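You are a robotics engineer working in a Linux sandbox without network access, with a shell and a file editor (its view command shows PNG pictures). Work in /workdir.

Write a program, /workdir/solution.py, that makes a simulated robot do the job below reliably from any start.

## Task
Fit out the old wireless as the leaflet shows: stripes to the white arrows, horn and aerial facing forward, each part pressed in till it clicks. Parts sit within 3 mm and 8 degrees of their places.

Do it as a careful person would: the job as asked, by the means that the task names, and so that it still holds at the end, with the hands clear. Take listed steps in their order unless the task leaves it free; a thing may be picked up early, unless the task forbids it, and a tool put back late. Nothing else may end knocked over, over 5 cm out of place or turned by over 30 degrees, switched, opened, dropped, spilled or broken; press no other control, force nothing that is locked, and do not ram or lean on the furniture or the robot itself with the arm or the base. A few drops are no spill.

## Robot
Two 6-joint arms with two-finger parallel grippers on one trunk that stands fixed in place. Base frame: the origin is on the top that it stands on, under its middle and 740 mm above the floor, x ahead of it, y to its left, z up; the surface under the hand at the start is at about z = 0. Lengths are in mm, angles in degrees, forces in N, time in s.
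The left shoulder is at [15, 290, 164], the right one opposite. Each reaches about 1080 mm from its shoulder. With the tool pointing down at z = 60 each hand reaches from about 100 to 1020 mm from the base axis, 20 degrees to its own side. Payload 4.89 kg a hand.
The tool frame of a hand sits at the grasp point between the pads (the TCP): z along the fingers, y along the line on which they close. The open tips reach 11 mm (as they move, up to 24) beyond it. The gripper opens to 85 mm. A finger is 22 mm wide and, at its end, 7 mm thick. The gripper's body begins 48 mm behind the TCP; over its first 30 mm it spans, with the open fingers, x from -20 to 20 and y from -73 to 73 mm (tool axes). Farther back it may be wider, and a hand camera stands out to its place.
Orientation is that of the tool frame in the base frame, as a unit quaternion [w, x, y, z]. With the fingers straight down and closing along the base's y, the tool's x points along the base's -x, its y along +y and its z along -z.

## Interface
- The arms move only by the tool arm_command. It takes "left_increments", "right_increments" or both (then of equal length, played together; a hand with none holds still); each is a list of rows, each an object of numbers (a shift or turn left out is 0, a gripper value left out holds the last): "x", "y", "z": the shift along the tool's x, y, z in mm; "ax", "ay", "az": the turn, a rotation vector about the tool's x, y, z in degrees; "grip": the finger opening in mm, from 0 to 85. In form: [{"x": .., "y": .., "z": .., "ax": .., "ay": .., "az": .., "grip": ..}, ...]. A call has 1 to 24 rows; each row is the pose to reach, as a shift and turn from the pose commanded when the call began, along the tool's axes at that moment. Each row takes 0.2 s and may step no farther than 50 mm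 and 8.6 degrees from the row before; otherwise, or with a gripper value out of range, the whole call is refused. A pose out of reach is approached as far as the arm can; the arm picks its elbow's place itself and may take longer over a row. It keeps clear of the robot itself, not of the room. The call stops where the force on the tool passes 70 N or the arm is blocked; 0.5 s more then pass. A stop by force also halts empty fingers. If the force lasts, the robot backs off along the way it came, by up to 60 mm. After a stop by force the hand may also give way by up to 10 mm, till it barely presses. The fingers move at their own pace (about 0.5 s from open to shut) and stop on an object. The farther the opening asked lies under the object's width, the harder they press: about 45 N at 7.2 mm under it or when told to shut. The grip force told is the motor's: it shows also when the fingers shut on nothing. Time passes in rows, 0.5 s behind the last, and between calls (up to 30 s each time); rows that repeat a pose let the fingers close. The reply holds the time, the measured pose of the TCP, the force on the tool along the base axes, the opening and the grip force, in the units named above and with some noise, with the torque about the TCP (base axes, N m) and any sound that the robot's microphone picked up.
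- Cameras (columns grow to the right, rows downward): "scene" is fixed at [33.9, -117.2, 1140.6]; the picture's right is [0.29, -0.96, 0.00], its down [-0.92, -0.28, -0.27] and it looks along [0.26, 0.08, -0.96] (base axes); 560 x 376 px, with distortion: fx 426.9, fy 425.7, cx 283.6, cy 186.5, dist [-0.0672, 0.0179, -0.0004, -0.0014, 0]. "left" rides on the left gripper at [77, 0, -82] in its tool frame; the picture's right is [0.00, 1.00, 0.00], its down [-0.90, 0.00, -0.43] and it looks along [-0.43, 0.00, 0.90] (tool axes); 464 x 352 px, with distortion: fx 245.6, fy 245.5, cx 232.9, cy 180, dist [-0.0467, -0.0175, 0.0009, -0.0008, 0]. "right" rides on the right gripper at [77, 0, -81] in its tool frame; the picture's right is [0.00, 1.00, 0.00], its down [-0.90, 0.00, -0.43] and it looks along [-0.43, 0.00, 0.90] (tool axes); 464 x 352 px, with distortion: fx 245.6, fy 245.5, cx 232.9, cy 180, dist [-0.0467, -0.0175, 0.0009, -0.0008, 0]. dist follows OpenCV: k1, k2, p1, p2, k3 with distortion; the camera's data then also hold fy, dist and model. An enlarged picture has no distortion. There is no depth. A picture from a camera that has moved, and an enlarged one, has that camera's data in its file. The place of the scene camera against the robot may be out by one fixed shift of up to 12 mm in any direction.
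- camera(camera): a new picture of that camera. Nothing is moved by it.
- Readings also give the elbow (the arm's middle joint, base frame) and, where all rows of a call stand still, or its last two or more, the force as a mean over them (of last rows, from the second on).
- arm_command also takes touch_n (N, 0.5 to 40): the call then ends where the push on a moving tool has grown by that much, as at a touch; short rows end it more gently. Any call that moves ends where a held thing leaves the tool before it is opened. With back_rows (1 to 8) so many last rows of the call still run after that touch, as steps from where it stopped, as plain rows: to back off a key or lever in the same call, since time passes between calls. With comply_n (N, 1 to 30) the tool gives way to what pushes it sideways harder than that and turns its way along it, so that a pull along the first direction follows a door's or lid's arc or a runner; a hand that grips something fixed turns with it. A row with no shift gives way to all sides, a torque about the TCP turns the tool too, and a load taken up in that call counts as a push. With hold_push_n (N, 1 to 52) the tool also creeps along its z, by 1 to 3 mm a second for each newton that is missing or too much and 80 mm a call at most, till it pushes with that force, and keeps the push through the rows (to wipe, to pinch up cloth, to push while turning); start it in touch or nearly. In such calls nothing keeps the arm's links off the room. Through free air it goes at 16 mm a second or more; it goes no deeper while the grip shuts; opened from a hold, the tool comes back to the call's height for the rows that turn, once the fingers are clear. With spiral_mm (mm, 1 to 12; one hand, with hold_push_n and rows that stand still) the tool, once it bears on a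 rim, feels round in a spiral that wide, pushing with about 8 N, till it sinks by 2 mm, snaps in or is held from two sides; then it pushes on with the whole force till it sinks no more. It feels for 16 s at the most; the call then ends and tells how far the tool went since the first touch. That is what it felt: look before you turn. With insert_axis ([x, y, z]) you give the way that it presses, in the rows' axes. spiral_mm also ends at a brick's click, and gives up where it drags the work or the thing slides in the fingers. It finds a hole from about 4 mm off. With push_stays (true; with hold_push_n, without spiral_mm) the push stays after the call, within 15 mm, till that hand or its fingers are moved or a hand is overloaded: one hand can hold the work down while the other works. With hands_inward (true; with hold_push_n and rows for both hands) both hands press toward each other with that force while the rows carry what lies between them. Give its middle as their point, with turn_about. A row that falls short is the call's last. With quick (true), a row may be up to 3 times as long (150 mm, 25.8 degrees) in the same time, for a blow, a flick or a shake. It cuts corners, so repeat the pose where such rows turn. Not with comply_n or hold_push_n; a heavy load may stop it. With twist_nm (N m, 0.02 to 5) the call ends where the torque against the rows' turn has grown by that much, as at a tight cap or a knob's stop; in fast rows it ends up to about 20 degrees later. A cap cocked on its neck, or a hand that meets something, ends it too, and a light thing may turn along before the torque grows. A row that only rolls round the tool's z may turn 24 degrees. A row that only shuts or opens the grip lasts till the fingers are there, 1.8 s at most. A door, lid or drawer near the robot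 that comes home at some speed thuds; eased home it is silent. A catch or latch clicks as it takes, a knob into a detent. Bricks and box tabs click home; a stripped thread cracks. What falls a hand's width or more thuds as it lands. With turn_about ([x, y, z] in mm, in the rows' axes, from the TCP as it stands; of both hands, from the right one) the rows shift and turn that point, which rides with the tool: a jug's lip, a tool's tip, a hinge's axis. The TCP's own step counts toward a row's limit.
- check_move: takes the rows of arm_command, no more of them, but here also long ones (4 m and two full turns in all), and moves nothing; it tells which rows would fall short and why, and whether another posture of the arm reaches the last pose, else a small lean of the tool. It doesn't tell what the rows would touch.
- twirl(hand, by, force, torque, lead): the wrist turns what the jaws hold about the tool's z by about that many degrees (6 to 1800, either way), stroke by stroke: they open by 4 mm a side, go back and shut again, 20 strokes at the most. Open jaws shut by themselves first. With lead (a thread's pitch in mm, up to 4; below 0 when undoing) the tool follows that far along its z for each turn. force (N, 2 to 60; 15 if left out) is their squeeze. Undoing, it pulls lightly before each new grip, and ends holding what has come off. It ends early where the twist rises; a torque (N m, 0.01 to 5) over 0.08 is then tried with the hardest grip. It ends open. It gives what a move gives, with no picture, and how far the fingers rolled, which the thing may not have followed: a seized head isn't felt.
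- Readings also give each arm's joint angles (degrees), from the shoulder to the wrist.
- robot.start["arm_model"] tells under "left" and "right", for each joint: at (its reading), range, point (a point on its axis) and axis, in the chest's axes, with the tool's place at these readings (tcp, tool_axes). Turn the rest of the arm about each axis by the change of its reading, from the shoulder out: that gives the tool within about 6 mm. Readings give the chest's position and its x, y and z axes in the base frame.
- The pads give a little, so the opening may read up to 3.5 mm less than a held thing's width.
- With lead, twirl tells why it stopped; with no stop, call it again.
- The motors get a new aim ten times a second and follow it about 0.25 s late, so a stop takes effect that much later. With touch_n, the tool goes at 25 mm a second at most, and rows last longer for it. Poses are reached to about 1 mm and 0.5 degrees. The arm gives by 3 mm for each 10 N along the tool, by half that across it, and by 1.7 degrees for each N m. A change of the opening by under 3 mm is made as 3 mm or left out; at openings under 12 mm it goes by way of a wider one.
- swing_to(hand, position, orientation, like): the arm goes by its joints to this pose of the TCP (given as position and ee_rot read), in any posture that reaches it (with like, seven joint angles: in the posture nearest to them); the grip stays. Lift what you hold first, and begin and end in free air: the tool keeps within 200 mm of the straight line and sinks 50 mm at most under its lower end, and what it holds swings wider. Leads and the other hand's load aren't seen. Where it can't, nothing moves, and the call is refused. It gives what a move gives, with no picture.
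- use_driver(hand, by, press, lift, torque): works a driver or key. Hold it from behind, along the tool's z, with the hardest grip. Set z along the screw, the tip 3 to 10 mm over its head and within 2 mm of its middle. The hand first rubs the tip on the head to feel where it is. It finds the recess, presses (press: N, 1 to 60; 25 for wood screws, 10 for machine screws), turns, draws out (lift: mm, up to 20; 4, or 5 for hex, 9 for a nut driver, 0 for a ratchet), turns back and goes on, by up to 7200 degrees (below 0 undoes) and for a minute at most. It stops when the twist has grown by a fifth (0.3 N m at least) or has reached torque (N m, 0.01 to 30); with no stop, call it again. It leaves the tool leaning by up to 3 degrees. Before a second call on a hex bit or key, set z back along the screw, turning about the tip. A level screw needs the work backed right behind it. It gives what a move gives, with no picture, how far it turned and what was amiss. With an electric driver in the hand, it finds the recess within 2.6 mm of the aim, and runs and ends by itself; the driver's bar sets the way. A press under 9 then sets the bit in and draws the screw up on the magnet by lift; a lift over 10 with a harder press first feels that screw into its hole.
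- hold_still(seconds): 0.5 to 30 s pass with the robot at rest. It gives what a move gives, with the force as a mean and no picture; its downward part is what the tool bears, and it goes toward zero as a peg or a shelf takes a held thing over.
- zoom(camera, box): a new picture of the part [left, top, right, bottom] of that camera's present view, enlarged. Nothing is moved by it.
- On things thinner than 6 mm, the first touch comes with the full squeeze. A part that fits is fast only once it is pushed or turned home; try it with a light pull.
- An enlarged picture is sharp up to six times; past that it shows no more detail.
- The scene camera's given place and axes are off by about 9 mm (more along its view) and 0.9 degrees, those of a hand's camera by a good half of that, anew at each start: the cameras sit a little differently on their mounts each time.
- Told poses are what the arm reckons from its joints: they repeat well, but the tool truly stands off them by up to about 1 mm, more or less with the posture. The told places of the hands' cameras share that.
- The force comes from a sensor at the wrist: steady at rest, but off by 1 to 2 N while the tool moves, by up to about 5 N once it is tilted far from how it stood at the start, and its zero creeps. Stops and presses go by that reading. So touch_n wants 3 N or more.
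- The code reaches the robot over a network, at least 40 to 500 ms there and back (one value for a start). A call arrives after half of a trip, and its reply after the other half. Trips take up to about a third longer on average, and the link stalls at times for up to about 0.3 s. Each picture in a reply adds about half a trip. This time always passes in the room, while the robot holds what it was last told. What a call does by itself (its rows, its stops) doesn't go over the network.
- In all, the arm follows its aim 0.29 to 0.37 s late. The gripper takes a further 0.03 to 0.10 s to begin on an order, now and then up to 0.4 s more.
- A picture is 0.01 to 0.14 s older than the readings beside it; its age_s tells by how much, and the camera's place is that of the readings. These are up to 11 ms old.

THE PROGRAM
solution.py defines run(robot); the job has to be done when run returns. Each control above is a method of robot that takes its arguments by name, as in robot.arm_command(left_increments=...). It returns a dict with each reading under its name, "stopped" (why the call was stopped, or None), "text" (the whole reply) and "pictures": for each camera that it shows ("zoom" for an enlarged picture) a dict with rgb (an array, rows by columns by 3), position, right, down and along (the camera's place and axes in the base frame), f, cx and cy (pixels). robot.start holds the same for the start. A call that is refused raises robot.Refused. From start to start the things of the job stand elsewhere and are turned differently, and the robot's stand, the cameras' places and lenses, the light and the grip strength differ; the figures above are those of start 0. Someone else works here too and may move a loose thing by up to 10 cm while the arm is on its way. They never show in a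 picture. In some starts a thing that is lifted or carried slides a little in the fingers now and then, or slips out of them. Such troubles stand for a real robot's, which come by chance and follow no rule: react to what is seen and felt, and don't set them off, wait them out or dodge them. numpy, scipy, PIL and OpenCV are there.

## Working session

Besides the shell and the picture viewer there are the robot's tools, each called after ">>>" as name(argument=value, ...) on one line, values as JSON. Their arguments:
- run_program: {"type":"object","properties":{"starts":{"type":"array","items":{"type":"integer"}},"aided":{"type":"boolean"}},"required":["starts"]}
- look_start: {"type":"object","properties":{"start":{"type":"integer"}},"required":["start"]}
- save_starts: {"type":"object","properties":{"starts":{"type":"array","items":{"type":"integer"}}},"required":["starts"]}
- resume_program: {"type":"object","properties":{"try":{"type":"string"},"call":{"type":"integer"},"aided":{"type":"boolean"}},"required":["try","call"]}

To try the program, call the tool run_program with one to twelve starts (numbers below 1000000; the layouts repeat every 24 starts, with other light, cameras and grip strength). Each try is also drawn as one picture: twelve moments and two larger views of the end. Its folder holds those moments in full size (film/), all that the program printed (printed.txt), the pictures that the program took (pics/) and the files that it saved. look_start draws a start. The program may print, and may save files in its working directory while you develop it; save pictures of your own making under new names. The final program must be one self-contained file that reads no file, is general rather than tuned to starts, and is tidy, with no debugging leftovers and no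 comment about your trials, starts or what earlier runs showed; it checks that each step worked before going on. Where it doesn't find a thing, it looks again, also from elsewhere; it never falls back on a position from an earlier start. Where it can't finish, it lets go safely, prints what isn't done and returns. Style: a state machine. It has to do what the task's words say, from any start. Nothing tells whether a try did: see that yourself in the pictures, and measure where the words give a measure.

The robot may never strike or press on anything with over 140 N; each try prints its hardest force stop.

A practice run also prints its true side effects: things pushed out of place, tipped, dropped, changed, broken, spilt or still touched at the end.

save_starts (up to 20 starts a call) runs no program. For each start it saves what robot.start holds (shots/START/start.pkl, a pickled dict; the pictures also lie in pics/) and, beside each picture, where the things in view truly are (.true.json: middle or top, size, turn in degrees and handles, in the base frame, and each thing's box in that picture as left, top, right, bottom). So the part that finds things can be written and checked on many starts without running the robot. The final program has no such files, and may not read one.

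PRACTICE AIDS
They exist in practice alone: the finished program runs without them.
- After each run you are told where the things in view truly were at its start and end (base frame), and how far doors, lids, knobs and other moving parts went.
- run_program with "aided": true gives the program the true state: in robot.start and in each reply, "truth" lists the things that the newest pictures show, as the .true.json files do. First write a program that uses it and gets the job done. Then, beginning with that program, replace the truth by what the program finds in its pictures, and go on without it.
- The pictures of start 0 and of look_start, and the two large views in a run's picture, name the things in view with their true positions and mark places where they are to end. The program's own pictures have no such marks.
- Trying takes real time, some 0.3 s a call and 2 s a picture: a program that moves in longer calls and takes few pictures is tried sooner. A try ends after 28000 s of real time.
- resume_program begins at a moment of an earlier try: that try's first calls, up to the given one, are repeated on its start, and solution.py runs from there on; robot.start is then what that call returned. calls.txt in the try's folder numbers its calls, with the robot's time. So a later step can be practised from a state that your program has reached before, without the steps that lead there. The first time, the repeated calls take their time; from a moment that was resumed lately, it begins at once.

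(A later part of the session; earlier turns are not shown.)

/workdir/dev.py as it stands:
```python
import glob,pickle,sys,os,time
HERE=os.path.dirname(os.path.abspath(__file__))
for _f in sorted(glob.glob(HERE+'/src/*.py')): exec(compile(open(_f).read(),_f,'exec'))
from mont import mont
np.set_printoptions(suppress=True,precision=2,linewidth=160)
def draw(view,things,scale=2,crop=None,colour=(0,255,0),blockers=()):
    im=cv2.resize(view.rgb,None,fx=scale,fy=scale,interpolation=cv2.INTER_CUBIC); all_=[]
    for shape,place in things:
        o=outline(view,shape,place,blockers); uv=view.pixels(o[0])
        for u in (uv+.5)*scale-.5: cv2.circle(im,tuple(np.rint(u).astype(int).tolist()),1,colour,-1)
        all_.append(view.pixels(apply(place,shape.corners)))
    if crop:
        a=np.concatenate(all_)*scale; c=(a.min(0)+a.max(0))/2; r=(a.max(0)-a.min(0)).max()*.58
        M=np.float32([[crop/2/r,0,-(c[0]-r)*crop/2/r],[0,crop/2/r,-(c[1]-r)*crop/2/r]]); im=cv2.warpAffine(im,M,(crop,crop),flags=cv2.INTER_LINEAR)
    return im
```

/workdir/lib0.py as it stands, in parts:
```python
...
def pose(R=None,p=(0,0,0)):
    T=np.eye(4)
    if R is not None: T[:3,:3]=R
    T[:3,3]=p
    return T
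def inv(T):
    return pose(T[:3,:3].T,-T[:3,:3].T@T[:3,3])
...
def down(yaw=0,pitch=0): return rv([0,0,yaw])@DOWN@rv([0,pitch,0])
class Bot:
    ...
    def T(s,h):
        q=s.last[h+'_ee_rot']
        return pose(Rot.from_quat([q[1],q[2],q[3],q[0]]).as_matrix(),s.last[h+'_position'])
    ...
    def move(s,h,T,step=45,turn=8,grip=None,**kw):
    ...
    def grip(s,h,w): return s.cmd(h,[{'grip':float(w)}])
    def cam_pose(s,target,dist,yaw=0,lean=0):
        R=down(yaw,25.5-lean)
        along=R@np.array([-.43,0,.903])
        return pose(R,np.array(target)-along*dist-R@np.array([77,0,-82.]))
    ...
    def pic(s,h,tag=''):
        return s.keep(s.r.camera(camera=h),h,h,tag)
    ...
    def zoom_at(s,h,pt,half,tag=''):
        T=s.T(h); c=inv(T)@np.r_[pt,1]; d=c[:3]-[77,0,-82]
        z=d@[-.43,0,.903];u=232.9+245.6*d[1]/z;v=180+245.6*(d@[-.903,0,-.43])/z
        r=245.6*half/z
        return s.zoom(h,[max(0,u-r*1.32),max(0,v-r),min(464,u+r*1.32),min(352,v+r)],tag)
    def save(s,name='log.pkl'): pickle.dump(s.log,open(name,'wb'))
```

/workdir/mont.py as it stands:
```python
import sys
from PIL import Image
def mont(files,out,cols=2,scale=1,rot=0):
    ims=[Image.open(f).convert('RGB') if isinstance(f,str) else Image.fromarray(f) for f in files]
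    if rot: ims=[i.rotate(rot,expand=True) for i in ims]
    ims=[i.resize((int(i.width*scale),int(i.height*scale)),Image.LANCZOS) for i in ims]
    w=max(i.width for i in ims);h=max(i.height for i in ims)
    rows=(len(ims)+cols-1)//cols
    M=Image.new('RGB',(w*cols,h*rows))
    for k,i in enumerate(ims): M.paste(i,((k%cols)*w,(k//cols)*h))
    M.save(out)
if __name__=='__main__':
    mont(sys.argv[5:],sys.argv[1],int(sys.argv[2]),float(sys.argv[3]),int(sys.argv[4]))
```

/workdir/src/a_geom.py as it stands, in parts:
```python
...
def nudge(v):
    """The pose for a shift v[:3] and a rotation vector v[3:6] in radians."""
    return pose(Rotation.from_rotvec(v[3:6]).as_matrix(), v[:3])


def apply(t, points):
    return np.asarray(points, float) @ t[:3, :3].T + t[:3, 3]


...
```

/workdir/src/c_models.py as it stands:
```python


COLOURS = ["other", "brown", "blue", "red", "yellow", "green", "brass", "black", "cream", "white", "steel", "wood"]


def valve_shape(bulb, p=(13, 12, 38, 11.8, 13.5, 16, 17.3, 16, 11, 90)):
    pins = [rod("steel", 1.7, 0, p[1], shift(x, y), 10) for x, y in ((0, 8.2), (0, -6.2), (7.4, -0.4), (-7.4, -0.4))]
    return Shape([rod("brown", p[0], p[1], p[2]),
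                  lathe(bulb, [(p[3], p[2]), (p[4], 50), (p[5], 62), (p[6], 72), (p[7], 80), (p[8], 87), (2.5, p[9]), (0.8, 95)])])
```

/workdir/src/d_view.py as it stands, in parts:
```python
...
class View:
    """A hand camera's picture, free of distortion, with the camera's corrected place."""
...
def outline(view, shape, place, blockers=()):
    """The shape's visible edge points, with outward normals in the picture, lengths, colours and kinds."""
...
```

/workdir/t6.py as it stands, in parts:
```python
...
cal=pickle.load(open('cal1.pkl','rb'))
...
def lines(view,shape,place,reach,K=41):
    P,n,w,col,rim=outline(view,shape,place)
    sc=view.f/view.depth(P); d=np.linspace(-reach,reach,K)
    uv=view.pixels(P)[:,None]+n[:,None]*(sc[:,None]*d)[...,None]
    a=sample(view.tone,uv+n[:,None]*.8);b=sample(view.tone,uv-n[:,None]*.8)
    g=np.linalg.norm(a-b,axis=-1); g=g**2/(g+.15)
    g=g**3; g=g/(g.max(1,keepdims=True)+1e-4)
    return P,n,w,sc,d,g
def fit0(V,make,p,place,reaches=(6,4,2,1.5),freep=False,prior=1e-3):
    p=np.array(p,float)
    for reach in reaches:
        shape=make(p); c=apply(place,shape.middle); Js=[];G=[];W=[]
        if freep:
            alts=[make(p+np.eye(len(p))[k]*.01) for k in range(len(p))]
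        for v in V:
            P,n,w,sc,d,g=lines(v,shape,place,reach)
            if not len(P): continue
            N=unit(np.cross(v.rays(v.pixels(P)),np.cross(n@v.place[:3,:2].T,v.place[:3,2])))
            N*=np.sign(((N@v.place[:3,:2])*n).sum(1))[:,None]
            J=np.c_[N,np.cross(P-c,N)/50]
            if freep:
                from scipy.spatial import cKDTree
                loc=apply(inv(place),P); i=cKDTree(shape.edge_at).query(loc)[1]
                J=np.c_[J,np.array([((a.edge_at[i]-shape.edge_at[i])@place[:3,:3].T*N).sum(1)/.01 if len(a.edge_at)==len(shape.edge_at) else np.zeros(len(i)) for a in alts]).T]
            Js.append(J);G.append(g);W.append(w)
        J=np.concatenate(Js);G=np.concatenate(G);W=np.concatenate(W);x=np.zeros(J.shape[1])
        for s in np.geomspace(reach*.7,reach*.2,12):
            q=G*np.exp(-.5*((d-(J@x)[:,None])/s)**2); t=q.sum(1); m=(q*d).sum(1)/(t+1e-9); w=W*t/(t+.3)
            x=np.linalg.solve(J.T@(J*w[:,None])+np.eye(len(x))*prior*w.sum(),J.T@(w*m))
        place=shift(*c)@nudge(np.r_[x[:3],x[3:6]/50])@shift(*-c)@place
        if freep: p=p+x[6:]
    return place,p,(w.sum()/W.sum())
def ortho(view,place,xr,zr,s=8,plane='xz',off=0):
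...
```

View /workdir/v/a.png

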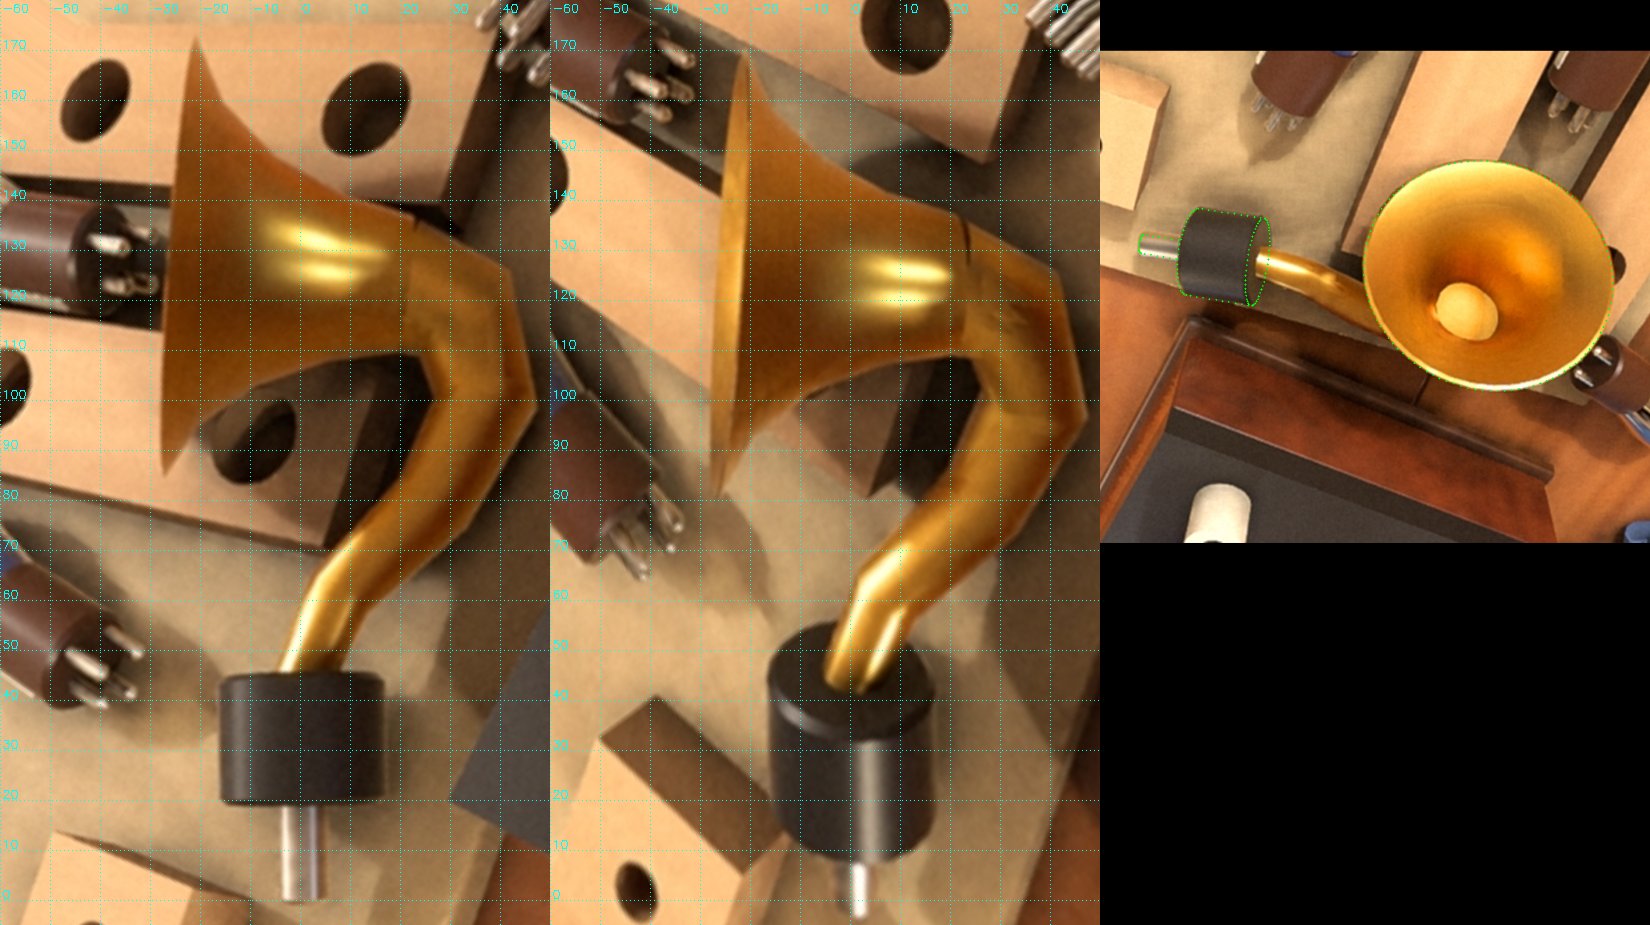

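View /workdir/v/b.png

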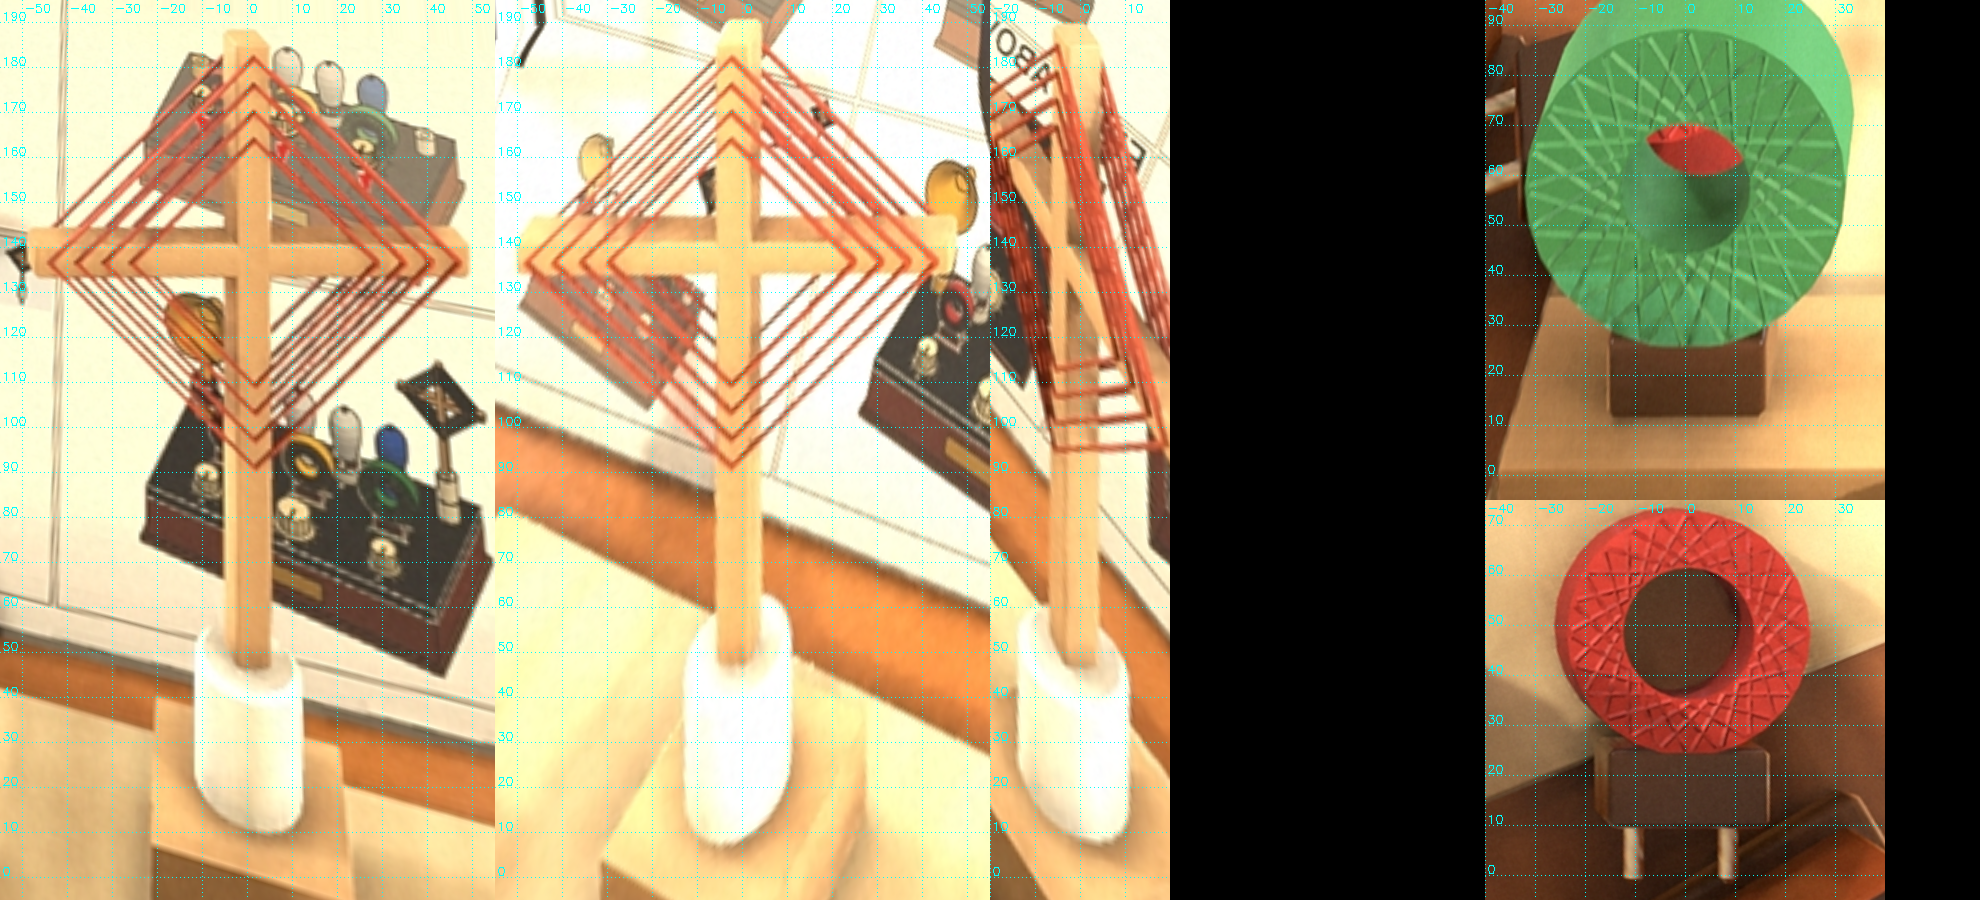

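```bash
cd /workdir; python3 - <<'E'
s=open('t6.py').read()
s=s.replace("            P,n,w,sc,d,g=lines(v,shape,place,reach)\n            if not len(P): continue","            if not len(outline(v,shape,place)[0]): continue\n            P,n,w,sc,d,g=lines(v,shape,place,reach)")
s=s.replace("""                J=np.c_[J,np.array([((a.edge_at[i]-shape.edge_at[i])@place[:3,:3].T*N).sum(1)/.01 if len(a.edge_at)==len(shape.edge_at) else np.zeros(len(i)) for a in alts]).T]""",
"""                J=np.c_[J,np.array([np.clip(((a.edge_at[cKDTree(a.edge_at).query(loc)[1]]-loc)@place[:3,:3].T*N).sum(1)/.01,-1.5,1.5) for a in alts]).T]""")
open('t6.py','w').write(s)
E
python3 t8.py && python3 mont.py v/a.png 1 .8 0 v/a.png
```

```text
horn [  4.53  10.86  62.99   6.47  29.64  81.19   8.66  38.6   99.97  10.22  34.81 114.63  11.82  13.42  16.88  22.62  30.    43.81 122.29  83.58] 0.847316549307833 [344.78 307.07  34.93] [ 84.    74.93 168.92]
knob [16.19 -2.32 14.43  3.75 12.88 20.01] 0.6108297179085624 [ 288.94 -235.85   14.82] [-0.03 -0.03  1.  ]
knob [21.92  2.97 18.31  6.12 17.66 21.05] 0.4914361403182137 [ 185.16 -323.63   11.73] [-0.49 -0.04  0.87]
coil [15.93  7.01 10.93 12.57  7.32 23.91 49.12] 0.6800794455200355 [ 380.04 -109.12   22.39] [ 0.38 -0.92 -0.01]
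coil [14.95  8.06 11.51 12.99  7.68 31.77 56.08] 0.681643278874088 [ 328.29 -174.98   16.32] [ 0.01 -0.    1.  ]
hornpost [10.89 21.95  4.79] 0.6403529551761192 [-137.22   58.51   21.89]
aerialpost [11.36 21.81  4.95] 0.5151646110463033 [137.66  57.69  21.54]
cup [16.9  14.37 13.42] 0.9013807727501894 [26.36 57.56 14.72]
spindle [ 2.89 11.26  3.08] 0.8708946898171109 [ -0.44 -57.98  10.51]
```

View /workdir/v/a.png

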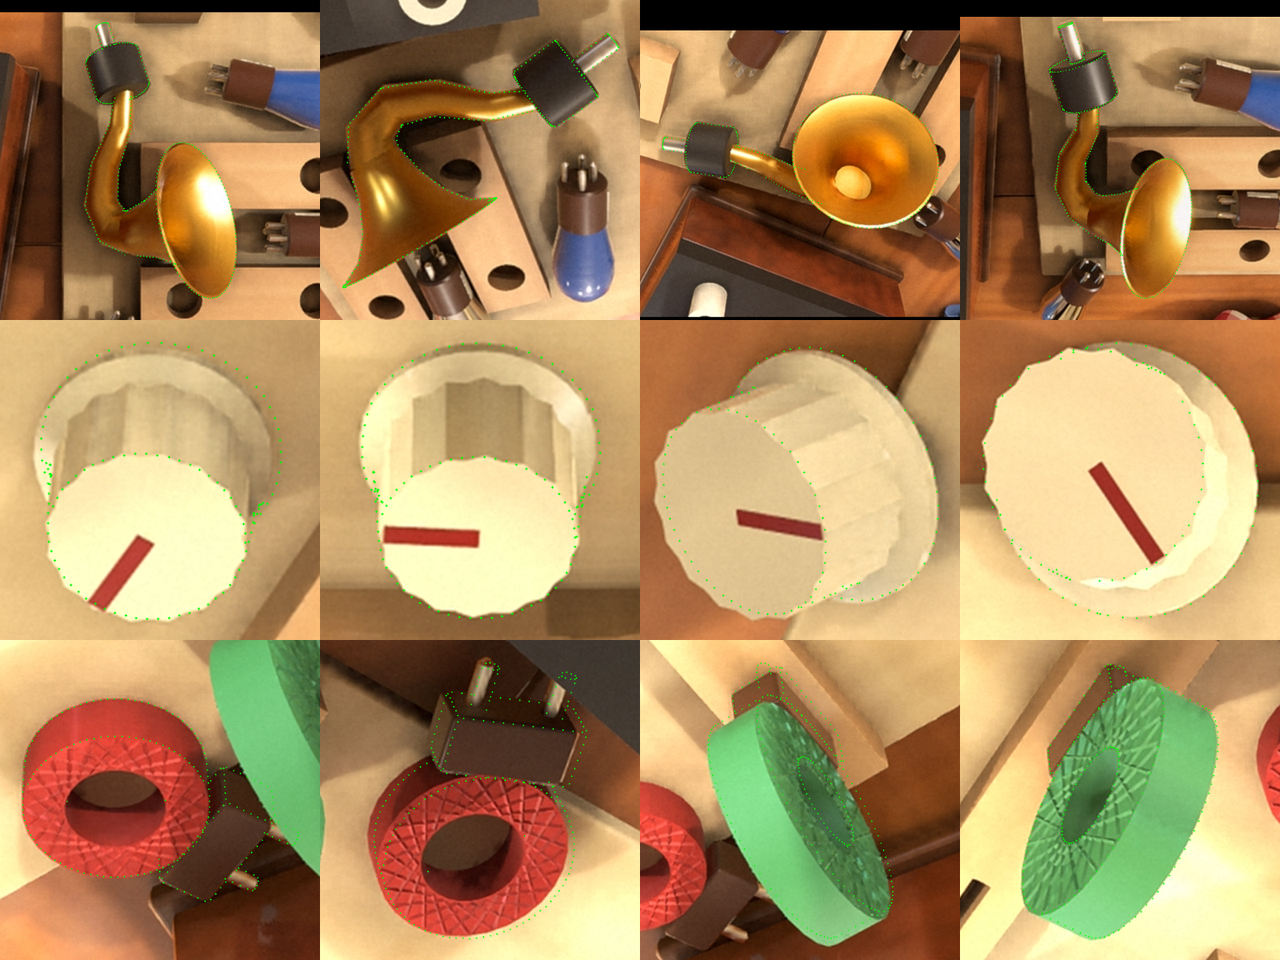

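View /workdir/v/b.png

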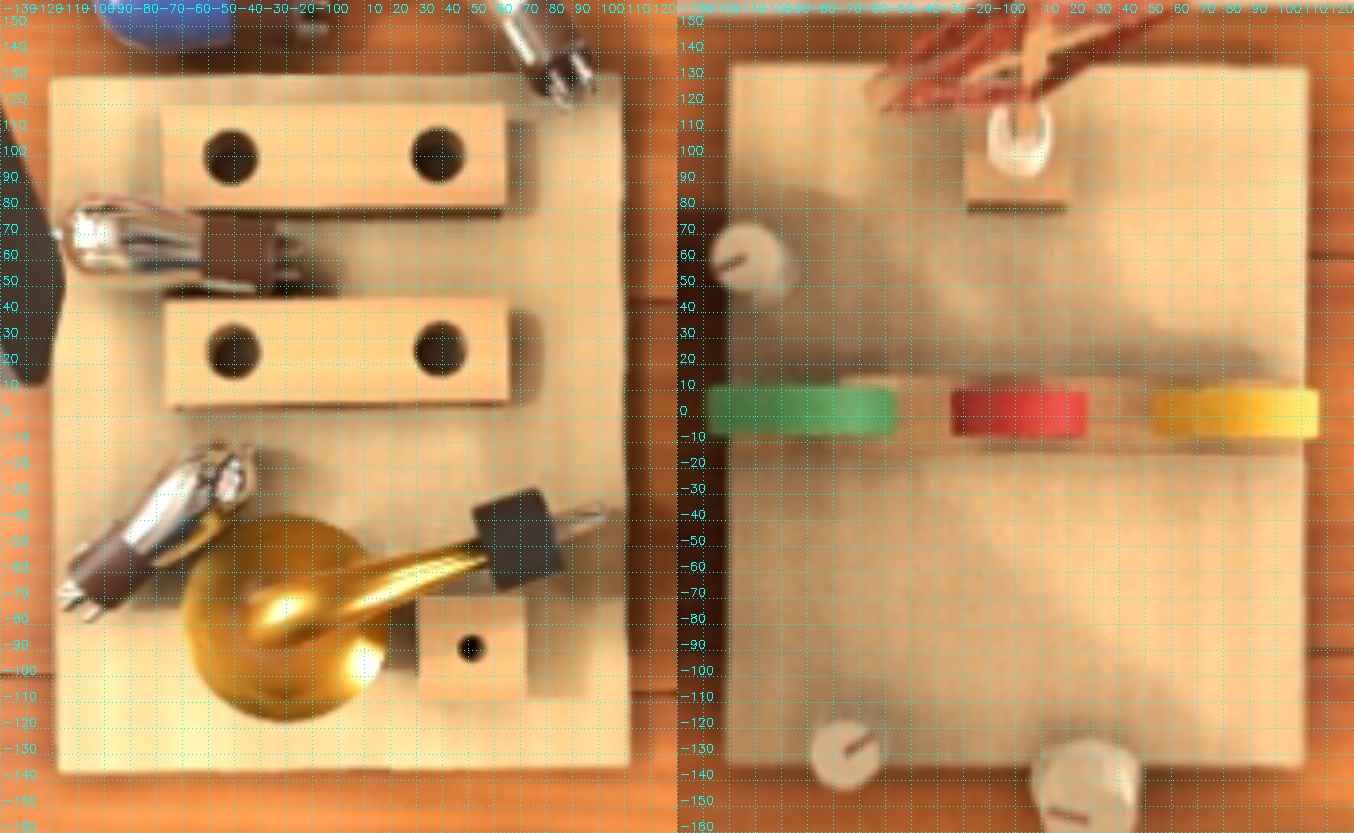

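```bash
cd /workdir
cat > body.py <<'E'
def run(robot):
    b=Bot(robot)
    print(robot.start['chest position'])
    b.move('right',pose(down(),[400,-350,380]))
    b.move('left',pose(down(0),[400,120,330]))
    def look(yaw,tag,lean=75,d=330,tgt=(400,120,390)):
        b.move('right',b.cam_pose(tgt,d,yaw,lean)); print(b.last['right_joint angles'])
        p=b.zoom_at('right',tgt,130,tag); p['other']=b.T('left'); p['ow']=b.last['left_width']
    look(50,'g')
    for yaw,w in((50,85),(50,50),(50,26),(50,0),(-40,26)):
        b.move('left',pose(down(yaw),[400,120,330]),grip=w); b.grip('left',w)
        p=b.zoom_at('right',(400,120,390),110,'g'); p['other']=b.T('left'); p['ow']=b.last['left_width']
        b.pic('left','own')
    print(b.last['text'])
    b.save()
E
cat lib0.py body.py > solution.py
```

```text
(no output)
```

>>> run_program(starts=[2])

```text
start 2: the program ran to its end; ended at 22 s after 24 calls; force stops 0; side effects: none; picture: runs/005_start2/film.png
truly, at the start (base frame, mm): wireless set middle [318.0, 63.0, 47.0], turned -89.0 degrees; radio valve middle [296.0, 455.0, 27.0], turned -163.0 degrees; radio valve middle [402.0, 451.0, 27.0], turned -29.0 degrees; radio valve middle [506.0, 322.0, 21.0], turned -46.0 degrees; output valve middle [503.0, 445.0, 16.0], turned 1.0 degrees; plug-in coil middle [330.0, -250.0, 51.0], turned -90.0 degrees; plug-in coil middle [330.0, -325.0, 55.0], turned -90.0 degrees; plug-in coil middle [330.0, -175.0, 58.0], turned -90.0 degrees; small knob middle [389.0, -147.0, 23.0], turned -155.0 degrees; large tuning knob middle [180.0, -279.0, 19.0], turned 158.0 degrees; small knob middle [201.0, -185.0, 23.0], turned 34.0 degrees; loudspeaker horn middle [275.0, 370.0, 51.0],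 turned -160.0 degrees; frame aerial middle [430.0, -250.0, 110.0], turned -70.0 degrees; blue t-shirt middle [602.0, 96.0, 32.0], its own corners (two of the hem, then the upper outer ends) [[681.0, 100.0, 1.0], [609.0, 92.0, 1.0], [553.0, 194.0, 1.0], [657.0, 19.0, 1.0]], the middle of its top edge [518.0, 118.0, 5.0], 20% lying open; leaflet middle [590.0, -266.0, 133.0], turned -89.0 degrees; coil board middle [330.0, -250.0, 18.0], turned -90.0 degrees
truly, at the end (base frame, mm): wireless set middle [318.0, 63.0, 47.0], turned -89.0 degrees; radio valve middle [296.0, 455.0, 27.0], turned -163.0 degrees; radio valve middle [402.0, 451.0, 27.0], turned -29.0 degrees; radio valve middle [506.0, 322.0, 21.0], turned -46.0 degrees; output valve middle [503.0, 445.0, 16.0], turned 1.0 degrees; plug-in coil middle [330.0, -250.0, 51.0], turned -90.0 degrees; plug-in coil middle [330.0, -325.0, 55.0], turned -90.0 degrees; plug-in coil middle [330.0, -175.0, 58.0], turned -90.0 degrees; small knob middle [389.0, -147.0, 23.0], turned -155.0 degrees; large tuning knob middle [180.0, -279.0, 19.0], turned 158.0 degrees; small knob middle [201.0, -185.0, 23.0], turned 34.0 degrees; loudspeaker horn middle [275.0, 370.0, 51.0], turned -160.0 degrees; frame aerial middle [430.0, -250.0, 110.0], turned -70.0 degrees; blue t-shirt middle [602.0, 96.0, 32.0], its own corners (two of the hem, then the upper outer ends) [[681.0, 100.0, 1.0], [609.0, 92.0, 1.0], [553.0, 194.0, 1.0], [657.0, 19.0, 1.0]], the middle of its top edge [518.0, 118.0, 5.0], 20% lying open; valve board middle [340.0, 388.0, 18.0], turned -88.0 degrees
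[-0.0, 0.1, 163.9]
[38.3, -33.7, 0.0, 116.8, 131.7, 81.2, -7.5]
time_s: 21.7
left_position: [400.2, 119.6, 329.9]
left_ee_rot: [0.0, 0.342, 0.94, -0.001]
left_wrist_force: [1.1, 0.0, -0.2]
left_mean force: [1.01, 0.04, -0.51]
left_torque: [-0.02, 0.17, 0.01]
left_width: 25.8
left_finger_force: 0.0
left_joint angles: [24.2, -7.9, 0.0, 99.8, 91.9, 89.9, -15.8]
left_elbow: [3.9, 438.2, 585.0]
right_position: [266.8, -38.4, 481.0]
right_ee_rot: [0.378, -0.384, 0.823, 0.178]
right_wrist_force: [-2.8, -2.2, -1.4]
right_mean force: [-2.78, -2.14, -1.69]
right_torque: [0.31, -0.36, -0.17]
right_width: 85.3
right_finger_force: 0.0
right_joint angles: [38.0, -33.9, 0.0, 117.1, 132.0, 80.7, -7.8]
right_elbow: [-131.0, -560.2, 517.1]
left joints allow a turn about the tool's z of: [160.0, -190.0]
chest position: [-0.0, 0.1, 163.9]
chest axes: [[1.0, 0.0, 0.0], [0.0, 1.0, 0.0], [0.0, 0.0, 1.0]]
```

```bash
cd /workdir; cat > t9.py <<'E'
from t7 import *
L=pickle.load(open(sorted(glob.glob('runs/*start2/log.pkl'))[-1],'rb'))
G=[p for p in L if p['tag']=='g']
ims=[]
for k,pl in((1,'yz'),(2,'yz'),(3,'yz'),(5,'xz')):
    p=G[k];v=View(p,nudge(cal[2,'right'][0])); print(p['ow'],apply(inv(p['other']),v.eye))
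    ims.append(ortho(v,p['other'],(-80,80) if pl=='yz' else(-50,110),(-170,35),2.8,pl))
mont(ims,'v/a.png',4)
# mast and leaflet from scene pictures
def sv(s):
    d=pickle.load(open(f'shots/{s}/start.pkl','rb')); return View(d['pictures']['scene'],np.eye(4))
mont([ortho(sv(7),np.eye(4),(-300,300),(-20,600),1,'xz',0)[...,:],ortho(sv(1),np.eye(4),(-300,300),(-20,600),1,'xz',0),ortho(sv(7),np.eye(4),(400,800),(-20,400),1.3,'xz',-460)],'v/b.png',3)
E
python3 t9.py
```

```text
85.3 [ 306.65    2.11 -143.93]
50.3 [ 306.02    2.76 -142.73]
26.5 [ 306.59    2.03 -143.73]
25.8 [   2.4  -306.51 -143.06]
```

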